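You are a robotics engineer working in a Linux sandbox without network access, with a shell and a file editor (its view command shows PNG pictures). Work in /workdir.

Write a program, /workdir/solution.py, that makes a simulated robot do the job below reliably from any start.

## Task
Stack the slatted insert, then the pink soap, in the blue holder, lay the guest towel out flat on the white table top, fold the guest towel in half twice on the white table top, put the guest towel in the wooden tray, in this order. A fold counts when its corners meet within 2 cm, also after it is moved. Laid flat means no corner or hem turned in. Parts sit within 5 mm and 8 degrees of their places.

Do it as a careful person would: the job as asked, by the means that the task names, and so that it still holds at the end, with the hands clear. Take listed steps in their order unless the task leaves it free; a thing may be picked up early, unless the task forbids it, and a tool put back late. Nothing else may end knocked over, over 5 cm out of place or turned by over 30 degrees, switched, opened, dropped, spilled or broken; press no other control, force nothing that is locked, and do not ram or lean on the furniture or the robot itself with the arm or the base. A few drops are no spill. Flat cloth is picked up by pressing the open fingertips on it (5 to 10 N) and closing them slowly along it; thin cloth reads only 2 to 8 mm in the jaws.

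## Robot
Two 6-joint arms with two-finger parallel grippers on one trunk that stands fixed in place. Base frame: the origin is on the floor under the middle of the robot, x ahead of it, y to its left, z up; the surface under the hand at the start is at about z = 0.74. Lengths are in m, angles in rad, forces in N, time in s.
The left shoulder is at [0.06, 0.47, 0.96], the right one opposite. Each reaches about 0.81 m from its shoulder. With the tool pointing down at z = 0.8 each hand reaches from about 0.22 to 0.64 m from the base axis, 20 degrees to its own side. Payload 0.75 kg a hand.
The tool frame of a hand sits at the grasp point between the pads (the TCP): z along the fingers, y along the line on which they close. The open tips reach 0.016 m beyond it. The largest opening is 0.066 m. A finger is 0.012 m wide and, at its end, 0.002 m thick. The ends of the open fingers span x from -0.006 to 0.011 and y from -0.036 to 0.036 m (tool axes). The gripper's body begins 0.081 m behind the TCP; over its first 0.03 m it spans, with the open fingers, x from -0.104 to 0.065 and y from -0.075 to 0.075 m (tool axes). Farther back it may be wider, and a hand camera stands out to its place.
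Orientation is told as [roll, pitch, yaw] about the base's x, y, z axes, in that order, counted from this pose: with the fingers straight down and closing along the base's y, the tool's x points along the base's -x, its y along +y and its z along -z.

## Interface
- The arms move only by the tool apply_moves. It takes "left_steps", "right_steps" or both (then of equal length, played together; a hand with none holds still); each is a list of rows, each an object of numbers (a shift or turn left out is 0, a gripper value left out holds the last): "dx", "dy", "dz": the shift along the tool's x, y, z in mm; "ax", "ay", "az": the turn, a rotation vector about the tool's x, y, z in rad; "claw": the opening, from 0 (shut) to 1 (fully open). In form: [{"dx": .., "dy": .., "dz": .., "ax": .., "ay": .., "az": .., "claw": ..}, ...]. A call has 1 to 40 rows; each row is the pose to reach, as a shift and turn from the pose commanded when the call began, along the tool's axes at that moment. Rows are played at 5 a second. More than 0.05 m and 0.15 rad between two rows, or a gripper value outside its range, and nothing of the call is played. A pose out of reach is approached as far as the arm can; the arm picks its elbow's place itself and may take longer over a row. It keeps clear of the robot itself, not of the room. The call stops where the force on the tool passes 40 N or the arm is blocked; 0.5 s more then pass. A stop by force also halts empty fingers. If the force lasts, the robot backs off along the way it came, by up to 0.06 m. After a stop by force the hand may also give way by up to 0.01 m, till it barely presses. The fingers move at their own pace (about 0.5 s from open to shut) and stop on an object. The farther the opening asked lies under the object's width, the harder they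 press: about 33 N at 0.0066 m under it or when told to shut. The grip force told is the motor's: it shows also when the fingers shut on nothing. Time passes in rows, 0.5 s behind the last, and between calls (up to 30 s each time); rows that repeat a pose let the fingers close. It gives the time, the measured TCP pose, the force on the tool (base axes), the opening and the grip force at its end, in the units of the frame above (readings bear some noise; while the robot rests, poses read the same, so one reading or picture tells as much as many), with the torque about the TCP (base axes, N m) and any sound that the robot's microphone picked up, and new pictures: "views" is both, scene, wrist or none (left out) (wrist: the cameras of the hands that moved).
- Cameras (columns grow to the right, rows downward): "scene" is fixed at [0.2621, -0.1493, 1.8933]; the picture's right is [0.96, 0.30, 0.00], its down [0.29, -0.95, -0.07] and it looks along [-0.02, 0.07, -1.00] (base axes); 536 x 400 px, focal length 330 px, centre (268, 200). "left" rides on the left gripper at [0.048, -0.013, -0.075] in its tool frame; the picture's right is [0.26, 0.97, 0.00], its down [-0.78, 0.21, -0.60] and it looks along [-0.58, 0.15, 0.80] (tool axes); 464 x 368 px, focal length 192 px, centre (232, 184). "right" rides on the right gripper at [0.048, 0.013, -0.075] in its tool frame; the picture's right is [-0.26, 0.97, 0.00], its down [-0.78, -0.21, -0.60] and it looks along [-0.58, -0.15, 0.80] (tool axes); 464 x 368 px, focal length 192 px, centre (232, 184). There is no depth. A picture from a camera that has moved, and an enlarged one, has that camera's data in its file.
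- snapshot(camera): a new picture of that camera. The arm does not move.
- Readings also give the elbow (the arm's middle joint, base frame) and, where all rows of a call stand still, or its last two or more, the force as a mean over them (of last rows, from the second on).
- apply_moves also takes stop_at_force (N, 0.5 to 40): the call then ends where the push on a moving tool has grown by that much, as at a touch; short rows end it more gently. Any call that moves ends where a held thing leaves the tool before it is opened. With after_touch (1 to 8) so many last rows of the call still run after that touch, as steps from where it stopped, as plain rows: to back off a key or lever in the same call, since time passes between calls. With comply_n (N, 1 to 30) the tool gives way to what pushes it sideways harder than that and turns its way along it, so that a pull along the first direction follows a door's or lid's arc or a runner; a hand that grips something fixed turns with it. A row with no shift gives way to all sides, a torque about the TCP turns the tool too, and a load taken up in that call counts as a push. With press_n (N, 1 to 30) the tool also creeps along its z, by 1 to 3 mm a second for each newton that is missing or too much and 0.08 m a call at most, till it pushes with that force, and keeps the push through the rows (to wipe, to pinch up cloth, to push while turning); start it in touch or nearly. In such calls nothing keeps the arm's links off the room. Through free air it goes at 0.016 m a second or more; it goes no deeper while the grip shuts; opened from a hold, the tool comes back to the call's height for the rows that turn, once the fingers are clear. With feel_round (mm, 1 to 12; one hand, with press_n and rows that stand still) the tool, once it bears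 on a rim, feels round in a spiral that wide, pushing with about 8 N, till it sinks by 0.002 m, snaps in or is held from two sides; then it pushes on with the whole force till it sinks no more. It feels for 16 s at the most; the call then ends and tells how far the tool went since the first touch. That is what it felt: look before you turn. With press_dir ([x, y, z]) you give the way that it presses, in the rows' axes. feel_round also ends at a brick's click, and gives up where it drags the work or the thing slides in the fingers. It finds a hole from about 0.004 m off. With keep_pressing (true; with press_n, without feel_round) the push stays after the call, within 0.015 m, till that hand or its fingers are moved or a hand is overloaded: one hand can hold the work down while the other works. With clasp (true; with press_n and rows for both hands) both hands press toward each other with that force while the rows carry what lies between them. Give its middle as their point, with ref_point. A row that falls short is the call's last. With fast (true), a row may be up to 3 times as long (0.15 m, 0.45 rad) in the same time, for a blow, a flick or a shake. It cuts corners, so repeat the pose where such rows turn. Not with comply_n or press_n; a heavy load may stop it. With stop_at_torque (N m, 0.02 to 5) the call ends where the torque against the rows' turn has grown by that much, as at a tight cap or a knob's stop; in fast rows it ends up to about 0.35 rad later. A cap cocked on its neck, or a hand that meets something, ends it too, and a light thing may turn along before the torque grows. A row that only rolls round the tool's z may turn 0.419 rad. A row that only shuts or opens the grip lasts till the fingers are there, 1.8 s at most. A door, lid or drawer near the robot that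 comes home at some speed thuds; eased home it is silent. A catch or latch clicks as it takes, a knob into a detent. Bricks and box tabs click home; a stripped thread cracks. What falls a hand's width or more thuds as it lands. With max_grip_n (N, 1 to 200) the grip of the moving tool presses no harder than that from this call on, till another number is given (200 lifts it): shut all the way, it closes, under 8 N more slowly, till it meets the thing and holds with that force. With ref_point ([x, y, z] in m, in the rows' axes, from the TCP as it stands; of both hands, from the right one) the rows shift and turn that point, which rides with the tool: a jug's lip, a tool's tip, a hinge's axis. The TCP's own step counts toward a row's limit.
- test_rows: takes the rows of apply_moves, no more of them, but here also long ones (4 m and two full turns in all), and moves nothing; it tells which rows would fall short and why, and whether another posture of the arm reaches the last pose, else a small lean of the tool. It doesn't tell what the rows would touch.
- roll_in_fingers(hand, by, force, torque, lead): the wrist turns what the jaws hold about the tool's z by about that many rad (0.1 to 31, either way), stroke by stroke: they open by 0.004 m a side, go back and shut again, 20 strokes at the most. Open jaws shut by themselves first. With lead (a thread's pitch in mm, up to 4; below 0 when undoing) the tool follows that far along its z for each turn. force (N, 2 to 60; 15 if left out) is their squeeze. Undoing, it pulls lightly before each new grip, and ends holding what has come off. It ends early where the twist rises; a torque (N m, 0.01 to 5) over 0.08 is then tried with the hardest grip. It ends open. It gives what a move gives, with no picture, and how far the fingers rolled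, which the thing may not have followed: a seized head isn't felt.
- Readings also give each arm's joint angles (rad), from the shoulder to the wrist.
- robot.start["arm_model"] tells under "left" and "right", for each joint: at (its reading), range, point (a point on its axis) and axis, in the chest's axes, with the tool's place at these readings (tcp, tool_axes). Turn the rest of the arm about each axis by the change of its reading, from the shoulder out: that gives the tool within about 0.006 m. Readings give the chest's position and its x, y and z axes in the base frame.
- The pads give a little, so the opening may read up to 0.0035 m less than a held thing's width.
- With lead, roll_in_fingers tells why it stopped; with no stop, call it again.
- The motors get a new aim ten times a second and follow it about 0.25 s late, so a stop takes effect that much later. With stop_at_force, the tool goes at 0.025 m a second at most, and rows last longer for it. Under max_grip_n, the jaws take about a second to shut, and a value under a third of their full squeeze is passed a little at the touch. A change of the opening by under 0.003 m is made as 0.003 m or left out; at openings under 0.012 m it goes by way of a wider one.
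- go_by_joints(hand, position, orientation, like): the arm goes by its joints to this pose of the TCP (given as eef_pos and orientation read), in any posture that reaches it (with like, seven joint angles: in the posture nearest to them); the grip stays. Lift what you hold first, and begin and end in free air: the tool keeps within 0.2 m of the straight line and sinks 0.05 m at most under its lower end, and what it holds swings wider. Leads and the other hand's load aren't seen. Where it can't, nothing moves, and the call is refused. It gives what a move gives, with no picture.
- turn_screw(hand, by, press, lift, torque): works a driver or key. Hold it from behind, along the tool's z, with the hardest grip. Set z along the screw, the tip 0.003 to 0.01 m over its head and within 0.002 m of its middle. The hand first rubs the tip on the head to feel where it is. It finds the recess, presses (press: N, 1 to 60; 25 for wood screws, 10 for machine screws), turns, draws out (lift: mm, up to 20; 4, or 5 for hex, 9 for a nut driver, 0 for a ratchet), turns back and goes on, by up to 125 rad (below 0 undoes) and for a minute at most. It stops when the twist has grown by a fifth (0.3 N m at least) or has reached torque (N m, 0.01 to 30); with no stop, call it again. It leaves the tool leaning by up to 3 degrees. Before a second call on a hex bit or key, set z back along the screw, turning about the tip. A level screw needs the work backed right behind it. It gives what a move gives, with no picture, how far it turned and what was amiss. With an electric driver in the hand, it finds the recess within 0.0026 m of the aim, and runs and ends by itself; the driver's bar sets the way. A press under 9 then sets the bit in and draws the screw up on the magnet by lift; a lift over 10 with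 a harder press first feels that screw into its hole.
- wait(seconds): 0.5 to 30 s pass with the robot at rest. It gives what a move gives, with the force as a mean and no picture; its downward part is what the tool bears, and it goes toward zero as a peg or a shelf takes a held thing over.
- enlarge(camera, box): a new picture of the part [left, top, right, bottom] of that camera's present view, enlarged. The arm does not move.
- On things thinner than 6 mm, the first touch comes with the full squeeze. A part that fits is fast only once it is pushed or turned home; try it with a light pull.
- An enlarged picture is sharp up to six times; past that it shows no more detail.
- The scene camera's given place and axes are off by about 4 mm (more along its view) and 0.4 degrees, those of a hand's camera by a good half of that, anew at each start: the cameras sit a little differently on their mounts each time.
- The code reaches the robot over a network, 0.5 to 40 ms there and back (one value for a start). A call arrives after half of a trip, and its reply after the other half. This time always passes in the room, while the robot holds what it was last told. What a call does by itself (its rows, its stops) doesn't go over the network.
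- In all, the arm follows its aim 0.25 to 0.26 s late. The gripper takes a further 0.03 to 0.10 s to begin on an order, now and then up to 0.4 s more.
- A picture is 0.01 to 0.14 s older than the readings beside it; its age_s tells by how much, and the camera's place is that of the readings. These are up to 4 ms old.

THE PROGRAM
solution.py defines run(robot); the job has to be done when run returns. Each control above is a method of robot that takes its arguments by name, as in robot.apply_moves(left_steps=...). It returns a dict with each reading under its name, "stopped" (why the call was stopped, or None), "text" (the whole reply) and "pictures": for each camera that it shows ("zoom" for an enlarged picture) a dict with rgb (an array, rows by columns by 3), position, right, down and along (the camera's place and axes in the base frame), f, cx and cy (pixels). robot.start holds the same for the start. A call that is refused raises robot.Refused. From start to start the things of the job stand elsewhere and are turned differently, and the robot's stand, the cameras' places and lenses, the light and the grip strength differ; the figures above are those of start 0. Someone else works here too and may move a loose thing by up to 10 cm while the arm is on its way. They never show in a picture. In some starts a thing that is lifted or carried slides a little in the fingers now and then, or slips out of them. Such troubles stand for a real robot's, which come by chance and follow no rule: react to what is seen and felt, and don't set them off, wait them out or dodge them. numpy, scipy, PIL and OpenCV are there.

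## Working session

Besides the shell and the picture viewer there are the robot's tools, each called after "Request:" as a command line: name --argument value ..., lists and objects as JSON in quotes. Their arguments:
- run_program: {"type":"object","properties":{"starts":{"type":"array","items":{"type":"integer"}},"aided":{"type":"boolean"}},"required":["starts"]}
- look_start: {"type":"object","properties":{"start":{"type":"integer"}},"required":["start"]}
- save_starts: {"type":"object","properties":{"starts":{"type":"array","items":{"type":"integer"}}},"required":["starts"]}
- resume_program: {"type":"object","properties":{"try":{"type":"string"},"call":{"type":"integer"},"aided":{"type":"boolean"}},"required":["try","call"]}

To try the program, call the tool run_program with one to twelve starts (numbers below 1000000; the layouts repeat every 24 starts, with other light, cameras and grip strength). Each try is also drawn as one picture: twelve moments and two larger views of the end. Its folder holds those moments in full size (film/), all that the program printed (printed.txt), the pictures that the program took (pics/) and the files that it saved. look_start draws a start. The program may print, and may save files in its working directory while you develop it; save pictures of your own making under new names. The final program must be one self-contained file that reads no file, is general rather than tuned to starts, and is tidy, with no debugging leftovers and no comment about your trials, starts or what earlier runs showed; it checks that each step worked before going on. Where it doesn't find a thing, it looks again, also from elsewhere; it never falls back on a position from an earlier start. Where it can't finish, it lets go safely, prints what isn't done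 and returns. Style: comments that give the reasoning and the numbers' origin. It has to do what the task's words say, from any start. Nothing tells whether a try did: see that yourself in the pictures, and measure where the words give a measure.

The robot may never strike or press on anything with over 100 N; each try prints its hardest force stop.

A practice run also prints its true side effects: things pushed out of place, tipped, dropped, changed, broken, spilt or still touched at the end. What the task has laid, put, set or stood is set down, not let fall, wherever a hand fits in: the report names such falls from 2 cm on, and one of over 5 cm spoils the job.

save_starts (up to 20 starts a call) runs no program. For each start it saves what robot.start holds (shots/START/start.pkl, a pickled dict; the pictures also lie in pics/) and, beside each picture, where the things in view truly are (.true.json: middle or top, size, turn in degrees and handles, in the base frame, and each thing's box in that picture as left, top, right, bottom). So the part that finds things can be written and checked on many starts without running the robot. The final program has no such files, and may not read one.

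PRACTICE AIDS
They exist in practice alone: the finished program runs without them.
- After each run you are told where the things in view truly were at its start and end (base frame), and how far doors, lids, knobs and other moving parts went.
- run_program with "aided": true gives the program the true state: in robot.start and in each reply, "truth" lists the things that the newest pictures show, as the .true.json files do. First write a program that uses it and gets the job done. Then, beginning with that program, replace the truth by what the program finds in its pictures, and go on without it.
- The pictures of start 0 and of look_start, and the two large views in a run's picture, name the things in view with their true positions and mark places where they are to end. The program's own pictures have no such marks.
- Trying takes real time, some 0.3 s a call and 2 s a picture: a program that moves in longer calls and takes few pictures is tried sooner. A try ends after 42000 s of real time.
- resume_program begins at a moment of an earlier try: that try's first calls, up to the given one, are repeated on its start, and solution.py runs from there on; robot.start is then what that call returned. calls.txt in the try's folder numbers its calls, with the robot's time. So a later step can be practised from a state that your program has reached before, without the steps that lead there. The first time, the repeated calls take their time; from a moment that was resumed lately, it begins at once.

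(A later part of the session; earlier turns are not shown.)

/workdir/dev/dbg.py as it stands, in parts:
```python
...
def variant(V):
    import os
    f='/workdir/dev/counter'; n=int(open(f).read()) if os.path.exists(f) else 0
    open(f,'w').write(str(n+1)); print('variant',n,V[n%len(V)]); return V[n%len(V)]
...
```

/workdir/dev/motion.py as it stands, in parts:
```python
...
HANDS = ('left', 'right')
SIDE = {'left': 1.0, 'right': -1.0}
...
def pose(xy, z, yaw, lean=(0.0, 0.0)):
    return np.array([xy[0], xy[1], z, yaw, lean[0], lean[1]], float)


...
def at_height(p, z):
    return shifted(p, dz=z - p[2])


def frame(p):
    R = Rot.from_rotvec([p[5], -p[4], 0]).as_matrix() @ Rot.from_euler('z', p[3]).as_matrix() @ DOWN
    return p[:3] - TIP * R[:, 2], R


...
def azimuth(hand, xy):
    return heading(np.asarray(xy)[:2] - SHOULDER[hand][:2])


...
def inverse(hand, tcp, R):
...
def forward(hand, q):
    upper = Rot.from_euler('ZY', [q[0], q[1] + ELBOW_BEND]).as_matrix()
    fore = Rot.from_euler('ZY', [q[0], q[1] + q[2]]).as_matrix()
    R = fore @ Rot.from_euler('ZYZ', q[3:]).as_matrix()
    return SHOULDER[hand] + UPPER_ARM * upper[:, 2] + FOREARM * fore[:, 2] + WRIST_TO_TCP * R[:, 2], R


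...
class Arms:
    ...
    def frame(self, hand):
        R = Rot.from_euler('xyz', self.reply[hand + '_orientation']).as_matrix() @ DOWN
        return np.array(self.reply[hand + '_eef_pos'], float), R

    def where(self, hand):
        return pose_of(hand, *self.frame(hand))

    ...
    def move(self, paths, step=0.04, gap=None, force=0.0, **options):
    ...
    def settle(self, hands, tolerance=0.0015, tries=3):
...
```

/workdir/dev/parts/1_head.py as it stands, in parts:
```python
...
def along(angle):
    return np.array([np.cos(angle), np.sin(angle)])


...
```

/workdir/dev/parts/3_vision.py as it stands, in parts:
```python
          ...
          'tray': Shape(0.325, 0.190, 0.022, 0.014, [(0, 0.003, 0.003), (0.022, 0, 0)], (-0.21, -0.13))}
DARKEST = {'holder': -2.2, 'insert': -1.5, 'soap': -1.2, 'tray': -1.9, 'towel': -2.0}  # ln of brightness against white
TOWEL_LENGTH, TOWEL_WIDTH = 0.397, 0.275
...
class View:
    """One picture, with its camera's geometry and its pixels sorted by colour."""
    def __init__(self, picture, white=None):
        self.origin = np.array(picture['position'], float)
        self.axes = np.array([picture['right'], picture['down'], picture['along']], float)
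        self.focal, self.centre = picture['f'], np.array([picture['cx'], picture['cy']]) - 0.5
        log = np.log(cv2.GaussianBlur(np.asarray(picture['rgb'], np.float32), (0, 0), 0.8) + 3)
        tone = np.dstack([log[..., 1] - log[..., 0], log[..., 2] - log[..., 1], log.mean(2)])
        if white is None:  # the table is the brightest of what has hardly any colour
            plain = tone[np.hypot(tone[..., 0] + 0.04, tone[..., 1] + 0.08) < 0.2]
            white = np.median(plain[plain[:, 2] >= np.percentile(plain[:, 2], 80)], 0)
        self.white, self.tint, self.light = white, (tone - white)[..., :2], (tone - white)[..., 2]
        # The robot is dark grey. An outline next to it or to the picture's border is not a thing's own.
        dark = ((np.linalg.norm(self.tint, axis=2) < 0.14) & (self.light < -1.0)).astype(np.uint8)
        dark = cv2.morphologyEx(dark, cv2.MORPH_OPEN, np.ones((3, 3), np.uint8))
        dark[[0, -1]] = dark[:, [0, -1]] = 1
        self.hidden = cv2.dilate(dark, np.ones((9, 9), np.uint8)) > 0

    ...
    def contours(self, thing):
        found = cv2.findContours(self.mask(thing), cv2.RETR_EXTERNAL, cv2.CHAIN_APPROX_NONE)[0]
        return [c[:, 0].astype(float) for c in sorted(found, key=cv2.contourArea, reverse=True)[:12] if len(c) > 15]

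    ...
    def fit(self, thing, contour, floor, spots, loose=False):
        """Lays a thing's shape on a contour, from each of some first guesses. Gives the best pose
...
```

View /workdir/m1.png

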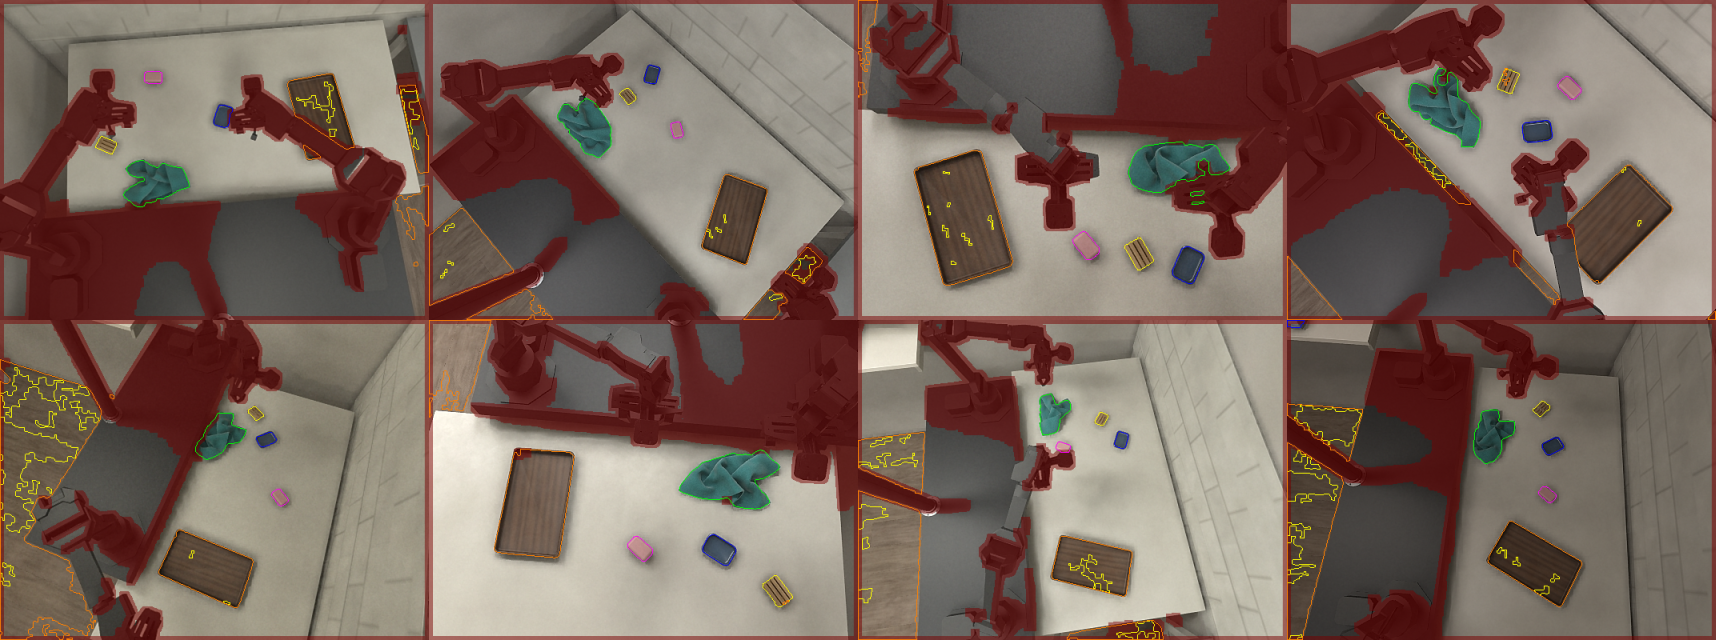

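```bash
cd /workdir
python3 - <<'E'
s=open('dev/parts/3_vision.py').read()
s=s.replace("""dark = ((np.linalg.norm(self.tint, axis=2) < 0.14) & (self.light < -1.0)).astype(np.uint8)
        dark = cv2.morphologyEx(dark,""","""dark = (np.linalg.norm(self.tint, axis=2) < 0.16) & (self.light < np.where(self.tint[..., 1] > 0.05, -0.5, -1.0))
        dark = cv2.morphologyEx(dark.astype(np.uint8),""").replace("'towel': -2.0","'towel': -2.7").replace("The robot is dark grey.","The robot is a dark, bluish grey.")
open('dev/parts/3_vision.py','w').write(s)
E
cat > solution.py <<'E'
import sys; sys.path.insert(0,'/workdir/dev')
from dbg import *
def run(robot):
    a=Arms(robot); L='left'; out=[]
    a.move({h:pose([.26,.47*SIDE[h]],.95,0) for h in HANDS})
    T={t['name']:t for t in robot.snapshot(camera='scene')['truth']}
    for n in ('soap holder','slatted insert','guest soap'):
      for dy,lr,lt in [(0,0,0),(1.7,0,0),(-1.7,0,0),(0,.7,0),(-1.2,0,.6),(-1.2,.1,-.7)]:
        c=T[n]['centre']; az=azimuth(L,c); p=pose(c,.80,az+dy,along(az)*lr+along(az+1.57)*lt); p[:2]+=along(az+dy)*.02-p[4:]*.05
        a.move({L:[at_height(a.aim[L],.85),at_height(p,.85),p,p]},gap=.066); a.settle([L])
        z=robot.snapshot(camera=L); T.update({t['name']:t for t in z['truth']}); out.append((n,T[n],a.frame(L),a.reply['left_joint angles'],z['pictures'][L]))
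    pickle.dump(out,open('/workdir/dev/cal%d.pkl'%variant(range(9)),'wb'))
E
rm -f dev/counter
cat > dev/t2.py <<'E'
import pickle
from motion import *
exec(open('parts/1_head.py').read()); exec(open('parts/3_vision.py').read())
np.set_printoptions(precision=1,suppress=True,linewidth=170)
for s in range(3):
    D=[]
    for n,t,F,q,p in pickle.load(open(f'cal{s}.pkl','rb')):
        th=n.split()[-1]; v=View(p); c=v.contours(th)
        if not c: continue
        spot=np.r_[t['centre'][:2],np.radians(t['yaw'])]
        P,sc=v.fit(th,c[0],.74,[spot],True)
        if sc<.7: continue
        E=Rot.from_rotvec([P[5],-P[4],P[3]-spot[2]]).as_matrix()
        true=(E.T@(F[0]-P[:3])+np.r_[spot[:2],.74],E.T@F[1]); D.append((F,inverse('left',*F),true))
    def res(x,m):
        x=x*m; r=[]
        for F,q,T in D:
            a=forward('left',q+x[:6]); t=a[0]+a[1]@x[6:9]+x[12:15]; R=Rot.from_rotvec(x[15:18]).as_matrix()@a[1]@Rot.from_rotvec(x[9:12]).as_matrix()
            r.append(np.r_[(t-T[0])*1000,np.degrees(Rot.from_matrix(R@T[1].T).as_rotvec())])
        return np.array(r)
    for name,m in dict(none=[0]*18,joint=[1]*6+[0]*12,tool=[0]*6+[1]*6+[0]*6,world=[0]*12+[1]*6,jt=[1]*12+[0]*6,jw=[1]*6+[0]*6+[1]*3+[0]*3,all=[1]*18).items():
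        m=np.array(m); x=least_squares(lambda x:np.r_[res(x,m).ravel(),x*10],np.zeros(18)).x
        print(s,len(D),name,res(x,m).std(0) if name!='none' else np.sqrt((res(x,m)**2).mean(0)),(x*1000).round().astype(int)[m>0] if name in('joint','tool','jt') else '')
E
```

```text
(no output)
```

Request:
run_program --starts '[13,19,35]' --aided true

```text
start 13: the program ran to its end; ended at 135 s after 83 calls; force stops 0; side effects: none; picture: runs/092_start13/film.png
truly, at the start (base frame, m): soap holder middle [0.483, 0.244, 0.748], turned -171.0 degrees; slatted insert middle [0.485, 0.419, 0.748], turned -175.0 degrees; guest soap middle [0.57, 0.11, 0.753], turned 10.0 degrees; guest towel middle [0.311, 0.34, 0.761], its own corners [[0.33, 0.431, 0.743], [0.264, 0.319, 0.743], [0.251, 0.297, 0.784], [0.401, 0.425, 0.743]], 26% lying open; white table top top [0.52, -0.02, 0.74], turned -90.0 degrees; towel tray top [0.465, -0.288, 0.746], turned -109.0 degrees; wooden tray middle [0.465, -0.288, 0.751], turned -109.0 degrees
truly, at the end (base frame, m): soap holder middle [0.483, 0.244, 0.748], turned -171.0 degrees; slatted insert middle [0.493, 0.364, 0.748], turned -174.0 degrees; guest soap middle [0.57, 0.11, 0.753], turned 10.0 degrees; guest towel middle [0.311, 0.34, 0.761], its own corners [[0.33, 0.431, 0.743], [0.264, 0.319, 0.743], [0.251, 0.297, 0.784], [0.401, 0.425, 0.743]], 26% lying open; white table top top [0.52, -0.02, 0.74], turned -90.0 degrees; towel tray top [0.465, -0.288, 0.746], turned -109.0 degrees; wooden tray middle [0.465, -0.288, 0.751], turned -109.0 degrees
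   !! None ["row 3 (row 3: the arm can't take that pose from this posture; short by 0.007 m and 0.07 rad)"]
variant 1 1

start 19: the program ran to its end; ended at 134 s after 81 calls; force stops 0; side effects: none; picture: runs/092_start19/film.png
truly, at the start (base frame, m): soap holder middle [0.489, 0.213, 0.748], turned -1.0 degrees; slatted insert middle [0.586, 0.35, 0.748], turned 55.0 degrees; guest soap middle [0.435, 0.051, 0.753], turned -3.0 degrees; guest towel middle [0.312, 0.269, 0.758], its own corners [[0.318, 0.369, 0.743], [0.263, 0.25, 0.743], [0.311, 0.113, 0.743], [0.389, 0.377, 0.743]], 37% lying open; white table top top [0.52, -0.02, 0.74], turned -90.0 degrees; towel tray top [0.382, -0.276, 0.746], turned -79.0 degrees; wooden tray middle [0.382, -0.276, 0.751], turned -79.0 degrees
truly, at the end (base frame, m): soap holder middle [0.489, 0.213, 0.748], turned -1.0 degrees; slatted insert middle [0.586, 0.35, 0.748], turned 55.0 degrees; guest soap middle [0.435, 0.051, 0.753], turned -3.0 degrees; guest towel middle [0.312, 0.269, 0.758], its own corners [[0.318, 0.369, 0.743], [0.263, 0.25, 0.743], [0.311, 0.113, 0.743], [0.389, 0.377, 0.743]], 37% lying open; white table top top [0.52, -0.02, 0.74], turned -90.0 degrees; towel tray top [0.382, -0.276, 0.746], turned -79.0 degrees; wooden tray middle [0.382, -0.276, 0.751], turned -79.0 degrees
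variant 0 0

start 35: the program ran to its end; ended at 133 s after 80 calls; force stops 0; side effects: none; picture: runs/092_start35/film.png
truly, at the start (base frame, m): soap holder middle [0.538, 0.247, 0.748], turned 157.0 degrees; slatted insert middle [0.515, 0.118, 0.748], turned -148.0 degrees; guest soap middle [0.501, -0.022, 0.753], turned -138.0 degrees; guest towel middle [0.282, 0.222, 0.76], its own corners [[0.294, 0.313, 0.743], [0.23, 0.199, 0.743], [0.308, 0.1, 0.743], [0.389, 0.308, 0.743]], 31% lying open; white table top top [0.52, -0.12, 0.74], turned -90.0 degrees; towel tray top [0.44, -0.353, 0.746], turned -70.0 degrees; wooden tray middle [0.44, -0.353, 0.751], turned -70.0 degrees
truly, at the end (base frame, m): soap holder middle [0.596, 0.235, 0.748], turned 157.0 degrees; slatted insert middle [0.515, 0.118, 0.748], turned -148.0 degrees; guest soap middle [0.501, -0.022, 0.753], turned -138.0 degrees; guest towel middle [0.282, 0.222, 0.76], its own corners [[0.294, 0.313, 0.743], [0.23, 0.199, 0.743], [0.308, 0.1, 0.743], [0.389, 0.308, 0.743]], 31% lying open; white table top top [0.52, -0.12, 0.74], turned -90.0 degrees; towel tray top [0.44, -0.353, 0.746], turned -70.0 degrees; wooden tray middle [0.44, -0.353, 0.751], turned -70.0 degrees
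variant 2 2
```

```bash
cd /workdir/dev && ls cal*; python3 t2.py
```

```text
cal0.pkl
cal1.pkl
cal2.pkl
0 14 none [4.6 4.4 4.8 3.7 1.7 3.9] 
0 14 joint [2.  2.6 1.3 1.6 1.  0.6] [-18  11  -8  75   5  20]
0 14 tool [3.1 4.7 3.7 1.8 2.2 1.4] [  2   2   2 -24  16  61]
0 14 world [3.5 4.3 4.5 1.7 1.4 1. ] 
0 14 jt [1.5 2.4 1.1 1.6 1.  0.6] [-19   0  -2  72   2  10   1   1   4  -2   2  10]
0 14 jw [1.5 1.7 1.  1.6 1.1 0.5] 
0 14 all [1.1 1.6 0.9 1.5 1.  0.6] 
1 14 none [2.3 6.5 3.6 1.  1.9 4. ] 
1 14 joint [1.6 2.3 2.5 0.8 1.2 0.3] [ 14   7  -2 -15  13 -51]
1 14 tool [2.3 3.4 2.3 1.  0.9 0.4] [  1   1   3   1  13 -71]
1 14 world [2.2 3.2 2.  0.8 1.2 0.3] 
1 14 jt [1.7 2.  2.4 0.8 1.1 0.3] [ 15   5  -1 -17  12 -24   0  -1   1  -4  10 -24]
1 14 jw [1.5 2.3 2.  0.9 1.2 0.3] 
1 14 all [1.5 1.9 1.8 0.8 1.2 0.3] 
2 13 none [3.  7.1 3.9 3.7 3.2 8.6] 
2 13 joint [3.  1.9 1.7 0.9 1.5 0.9] [  22  -13   16  -62    6 -115]
2 13 tool [3.1 2.8 4.5 1.5 1.7 1.4] [   3    1   -2   23   -3 -161]
2 13 world [3.  3.9 3.7 1.3 2.1 0.8] 
2 13 jt [2.2 1.5 2.1 0.9 1.5 0.9] [ 22   2   0 -62   8 -58   2   1  -4   1  -6 -58]
2 13 jw [2.3 2.  1.3 1.  1.6 0.9] 
2 13 all [1.7 1.5 1.  0.9 1.7 0.8] 
```

```bash
cd /workdir && ls && ls dev dev/parts
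```

```text
dev
m1.png
mont.py
pics
runs
shots
solution.py
start0
dev:
__pycache__
cal0.pkl
cal1.pkl
cal2.pkl
colstat.py
counter
dbg.py
exp051.py
exp069.py
exp077.py
exp089.py
fitk.py
kin.py
last.sh
lastn.sh
layouts.py
lib0.py
motion.py
parts
show.sh
t1.py
t2.py
vision.py

dev/parts:
1_head.py
3_vision.py
```

```bash
cd /workdir && cat dev/parts/1_head.py dev/parts/3_vision.py
```

```text
"""Stack insert and soap in the holder, spread the towel, fold it twice and put it in the tray.

The scene camera's picture is the map; before every touch a hand camera ties the hand to it.
Each stage is a loop of look, act, look again, so a miss, a slip or a moved thing is met by
going on from what is then seen.

A pose is [x, y, z, yaw, lean x, lean y]: the point between the fingertips, the heading of the
gripper's front (the side opposite its camera) and the way in which the fingers lean.
A spot is [x, y, yaw]: the middle of a thing and the heading of its long side.
"""
from collections import namedtuple

import cv2
import numpy as np
from scipy.ndimage import map_coordinates
from scipy.optimize import least_squares
from scipy.spatial.transform import Rotation as Rot

TABLE_Z = 0.74


class Setback(Exception):
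    """A step did not work; the hands let go and the stage looks again."""


# ------------------------------------------------------------------ plane geometry

def unit(v):
    v = np.asarray(v, float)
    return v / max(np.linalg.norm(v), 1e-9)


def heading(v):
    return float(np.arctan2(v[1], v[0]))


def along(angle):
    return np.array([np.cos(angle), np.sin(angle)])


def across(angle):
    return along(angle + np.pi / 2)


def wrap(angle, period=2 * np.pi):
    return (angle + period / 2) % period - period / 2


def dist(a, b):
    return float(np.hypot(a[0] - b[0], a[1] - b[1]))


def cross(a, b):
    return a[..., 0] * b[..., 1] - a[..., 1] * b[..., 0]


def off_segment(points, a, b):
    """Distances of points from the segment a-b; the arguments broadcast."""
    share = np.sum((points - a) * (b - a), -1) / np.maximum(np.sum((b - a) ** 2, -1), 1e-12)
    return np.linalg.norm(points - a - np.clip(share, 0, 1)[..., None] * (b - a), axis=-1)


def area(outline):
    return cv2.contourArea(outline.astype(np.float32))


def hull(points):
    return points[cv2.convexHull(points.astype(np.float32), returnPoints=False)[:, 0]]


def resampled(outline, spacing):
    ring = np.vstack([outline, outline[:1]])
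    run = np.r_[0, np.cumsum(np.linalg.norm(np.diff(ring, axis=0), axis=1))]
    stops = np.arange(0, run[-1], spacing)
    return np.c_[np.interp(stops, run, ring[:, 0]), np.interp(stops, run, ring[:, 1])]


def fit_line(points):
    """A point on the line and its direction; points over 1.5 mm off count less."""
    vx, vy, x, y = cv2.fitLine((points * 1000).astype(np.float32), cv2.DIST_HUBER, 1.5, 0.01, 0.001).ravel()
    return np.array([x, y], float) / 1000, np.array([vx, vy], float)


def meet(a, b):
    return a[0] + a[1] * cross(b[0] - a[0], b[1]) / (cross(a[1], b[1]) or 1e-9)


def bounding_box(outline):
    """Spot, length and width of the smallest rectangle round an outline."""
    (x, y), (w, h), degrees = cv2.minAreaRect((outline * 1000).astype(np.float32))
    angle = wrap(np.radians(degrees) + (np.pi / 2 if h > w else 0), np.pi)
    return np.array([x / 1000, y / 1000, angle]), max(w, h) / 1000, min(w, h) / 1000


def quadrangle(outline):
    """Where lines through an outline's four sides meet: near left, near right, far right, far left."""
    spot, length, width = bounding_box(outline)
    d, lines = outline - spot[:2], []
    for k in range(4):
        out = along(spot[2] + k * np.pi / 2)
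        span, depth = (width, length) if k % 2 == 0 else (length, width)
        side = outline[(d @ out > depth / 4) & (abs(cross(out, d)) < span / 2 - 0.02)]
        lines.append(fit_line(side) if len(side) > 5 else (spot[:2] + out * depth / 2, across(heading(out))))
    corners = np.array([meet(lines[k - 1], lines[k]) for k in range(4)])
    right, left = (pair[np.argsort(pair[:, 0])] for pair in np.split(corners[np.argsort(corners[:, 1])], 2))
    return np.array([left[0], right[0], right[1], left[1]])
# ------------------------------------------------------------------ pictures

# Sizes and corner radii as measured in enlarged pictures. A tint is (ln G/R, ln B/G) less that
# of the table's white, which makes it the same under every light and in every camera.
Shape = namedtuple('Shape', 'length width height radius profile tint')
# A profile lists (height, how far the ends stand back there, how far the sides do).
SHAPES = {'holder': Shape(0.092, 0.066, 0.016, 0.015, [(0, 0.003, 0.003), (0.012, 0, 0), (0.016, 0.0015, 0.0015)], (0.20, 0.23)),
          'insert': Shape(0.074, 0.050, 0.017, 0.001, [(0, 0.010, 0.001), (0.011, 0, 0), (0.017, 0, 0)], (-0.19, -0.26)),
          'soap': Shape(0.070, 0.045, 0.026, 0.007, [(0, 0.004, 0.004), (0.005, 0, 0), (0.021, 0, 0), (0.026, 0.004, 0.004)], (-0.25, 0.06)),
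          'tray': Shape(0.325, 0.190, 0.022, 0.014, [(0, 0.003, 0.003), (0.022, 0, 0)], (-0.21, -0.13))}
DARKEST = {'holder': -2.2, 'insert': -1.5, 'soap': -1.2, 'tray': -1.9, 'towel': -2.7}  # ln of brightness against white
TOWEL_LENGTH, TOWEL_WIDTH = 0.397, 0.275
LAYER = 0.005  # each layer of the towel lies this much higher than the one under it


def shell(thing, spot, floor):
    """Points whose hull is the thing, standing at that spot and height."""
    s = SHAPES[thing]
    out = along(np.radians(np.add.outer([0, 90, 180, 270], [1, 30, 60, 89]).ravel())).T
    ring = np.sign(out) * (np.array([s.length, s.width]) / 2 - s.radius) + out * s.radius
    axes = np.array([along(spot[2]), across(spot[2])])
    return np.vstack([np.c_[spot[:2] + (ring - np.sign(out) * back) @ axes, np.full(len(ring), floor + z)]
                      for z, *back in s.profile])


def solve(misfit, spread, loss='soft_l1', start=0.0):
    """The shift and turn (six numbers, each expected within its spread) with the least misfit.

    Misfits are in metres. Neighbouring edge points err alike, so all of them together
    weigh as much as 25 independent ones that are good to 0.5 mm."""
    spread = np.asarray(spread, float)

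    def weighted(x):
        r = misfit(start + x * spread) / 0.0005
        cost = np.log1p(r * r / 9) * 9 if loss == 'cauchy' else 2 * (np.sqrt(1 + r * r) - 1)
        return np.r_[np.sign(r) * np.sqrt(cost * 25 / len(r)), x]

    return start + least_squares(weighted, np.zeros(6), max_nfev=40).x * spread


class View:
    """One picture, with its camera's geometry and its pixels sorted by colour."""

    def __init__(self, picture, white=None):
        self.origin = np.array(picture['position'], float)
        self.axes = np.array([picture['right'], picture['down'], picture['along']], float)
        self.focal, self.centre = picture['f'], np.array([picture['cx'], picture['cy']]) - 0.5
        log = np.log(cv2.GaussianBlur(np.asarray(picture['rgb'], np.float32), (0, 0), 0.8) + 3)
        tone = np.dstack([log[..., 1] - log[..., 0], log[..., 2] - log[..., 1], log.mean(2)])
        if white is None:  # the table is the brightest of what has hardly any colour
            plain = tone[np.hypot(tone[..., 0] + 0.04, tone[..., 1] + 0.08) < 0.2]
            white = np.median(plain[plain[:, 2] >= np.percentile(plain[:, 2], 80)], 0)
        self.white, self.tint, self.light = white, (tone - white)[..., :2], (tone - white)[..., 2]
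        # The robot is a dark, bluish grey. An outline next to it or to the picture's border is not a thing's own.
        dark = (np.linalg.norm(self.tint, axis=2) < 0.16) & (self.light < np.where(self.tint[..., 1] > 0.05, -0.5, -1.0))
        dark = cv2.morphologyEx(dark.astype(np.uint8), cv2.MORPH_OPEN, np.ones((3, 3), np.uint8))
        dark[[0, -1]] = dark[:, [0, -1]] = 1
        self.hidden = cv2.dilate(dark, np.ones((9, 9), np.uint8)) > 0

    def pixel(self, points):
        d = (np.asarray(points) - self.origin) @ self.axes.T
        return self.centre + self.focal * d[..., :2] / np.maximum(d[..., 2:], 1e-3)

    def ground(self, pixels, z, error=np.zeros(6), pivot=np.zeros(3)):
        """Where pixels lie at height z, if the room seems shifted and turned about a pivot by the error."""
        back = Rot.from_rotvec(error[3:]).as_matrix()
        origin = (self.origin - pivot - error[:3]) @ back + pivot
        ray = ((pixels - self.centre) / self.focal @ self.axes[:2] + self.axes[2]) @ back
        return origin[:2] + ray[..., :2] * (z - origin[2]) / np.minimum(ray[..., 2:], -0.02)

    def sample(self, image, points, z):
        uv = self.pixel(np.concatenate([points, np.full_like(points[..., :1], z)], -1))
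        return map_coordinates(image, [uv[..., 1], uv[..., 0]], output=float, order=1, mode='nearest')

    def mask(self, thing):
        if thing == 'towel':  # teal, tint (0.54, 0.06)
            mask = (self.tint[..., 0] > 0.2) & (self.tint[..., 1] < 0.5 * self.tint[..., 0] + 0.02)
        else:  # an edge pixel mixes the thing's tint with white: the same hue, in part
            tint = np.array(SHAPES[thing].tint)
            share = self.tint @ tint / (tint @ tint)
            mask = (share > 0.42) & (abs(cross(unit(tint), self.tint)) < 0.03 + 0.07 * share)
        mask &= self.light > DARKEST[thing]
        mask = cv2.morphologyEx(mask.astype(np.uint8), cv2.MORPH_OPEN, np.ones((3, 3), np.uint8))
        slot = 0.006 if thing == 'insert' else 0.0  # bridges the slots between the slats
        size = 2 * int(slot * self.focal / (self.origin[2] - TABLE_Z)) + 3
        return cv2.morphologyEx(mask, cv2.MORPH_CLOSE, np.ones((size, size), np.uint8))

    def contours(self, thing):
        found = cv2.findContours(self.mask(thing), cv2.RETR_EXTERNAL, cv2.CHAIN_APPROX_NONE)[0]
        return [c[:, 0].astype(float) for c in sorted(found, key=cv2.contourArea, reverse=True)[:12] if len(c) > 15]

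    def own(self, pixels, covers=()):
        """Those pixels of an outline that do not border on the robot or on a thing in front."""
        hidden = self.hidden.copy()
        for thing in covers:
            hidden |= cv2.dilate(self.mask(thing), np.ones((11, 11), np.uint8)) > 0
        column, row = np.round(pixels).astype(int).T
        return pixels[~hidden[row, column]]

    def fit(self, thing, contour, floor, spots, loose=False):
        """Lays a thing's shape on a contour, from each of some first guesses. Gives the best pose
        (at its floor) and the length of outline that bears it out, as a share of the whole.
        With loose, height and tilt are free too, as a hand camera's own pose is not sure."""
        covers = {'holder': ('insert', 'soap', 'towel'), 'insert': ('soap', 'towel')}.get(thing, ('towel',))
        shape, ring = SHAPES[thing], hull(contour)
        scale = (np.r_[spots[0][:2], floor + shape.height] - self.origin) @ self.axes[2] / self.focal
        edge = self.own(resampled(ring, 2 * (shape.length + shape.width) / 100 / max(scale, 1e-4)), covers)
        best = None, 0.0
        for spot in spots if len(edge) > 15 else ():
            pivot = np.r_[spot[:2], floor]
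            points = shell(thing, spot, floor) - pivot

            def misfit(x):
                a = hull(self.pixel(Rot.from_rotvec(x[3:]).apply(points) + pivot + x[:3]))
                side = np.roll(a, -1, 0) - a
                side /= np.maximum(np.linalg.norm(side, axis=1, keepdims=True), 1e-9)
                return (cross(edge[:, None] - a, side).max(1) + 0.5) * scale  # contours run half a pixel inside

            x = solve(misfit, [0.05, 0.05, 0.006, 0.05, 0.05, 0.5] if loose else [0.05, 0.05, 0, 0, 0, 0.5])
            good = abs(misfit(x)) < 0.0015 + scale
            score = (good.sum() - 0.5 * (~good).sum()) / 100
            if score > best[1]:
                best = np.r_[pivot + x[:3], spot[2] + x[5], -x[4], x[3]], score
        return best
```

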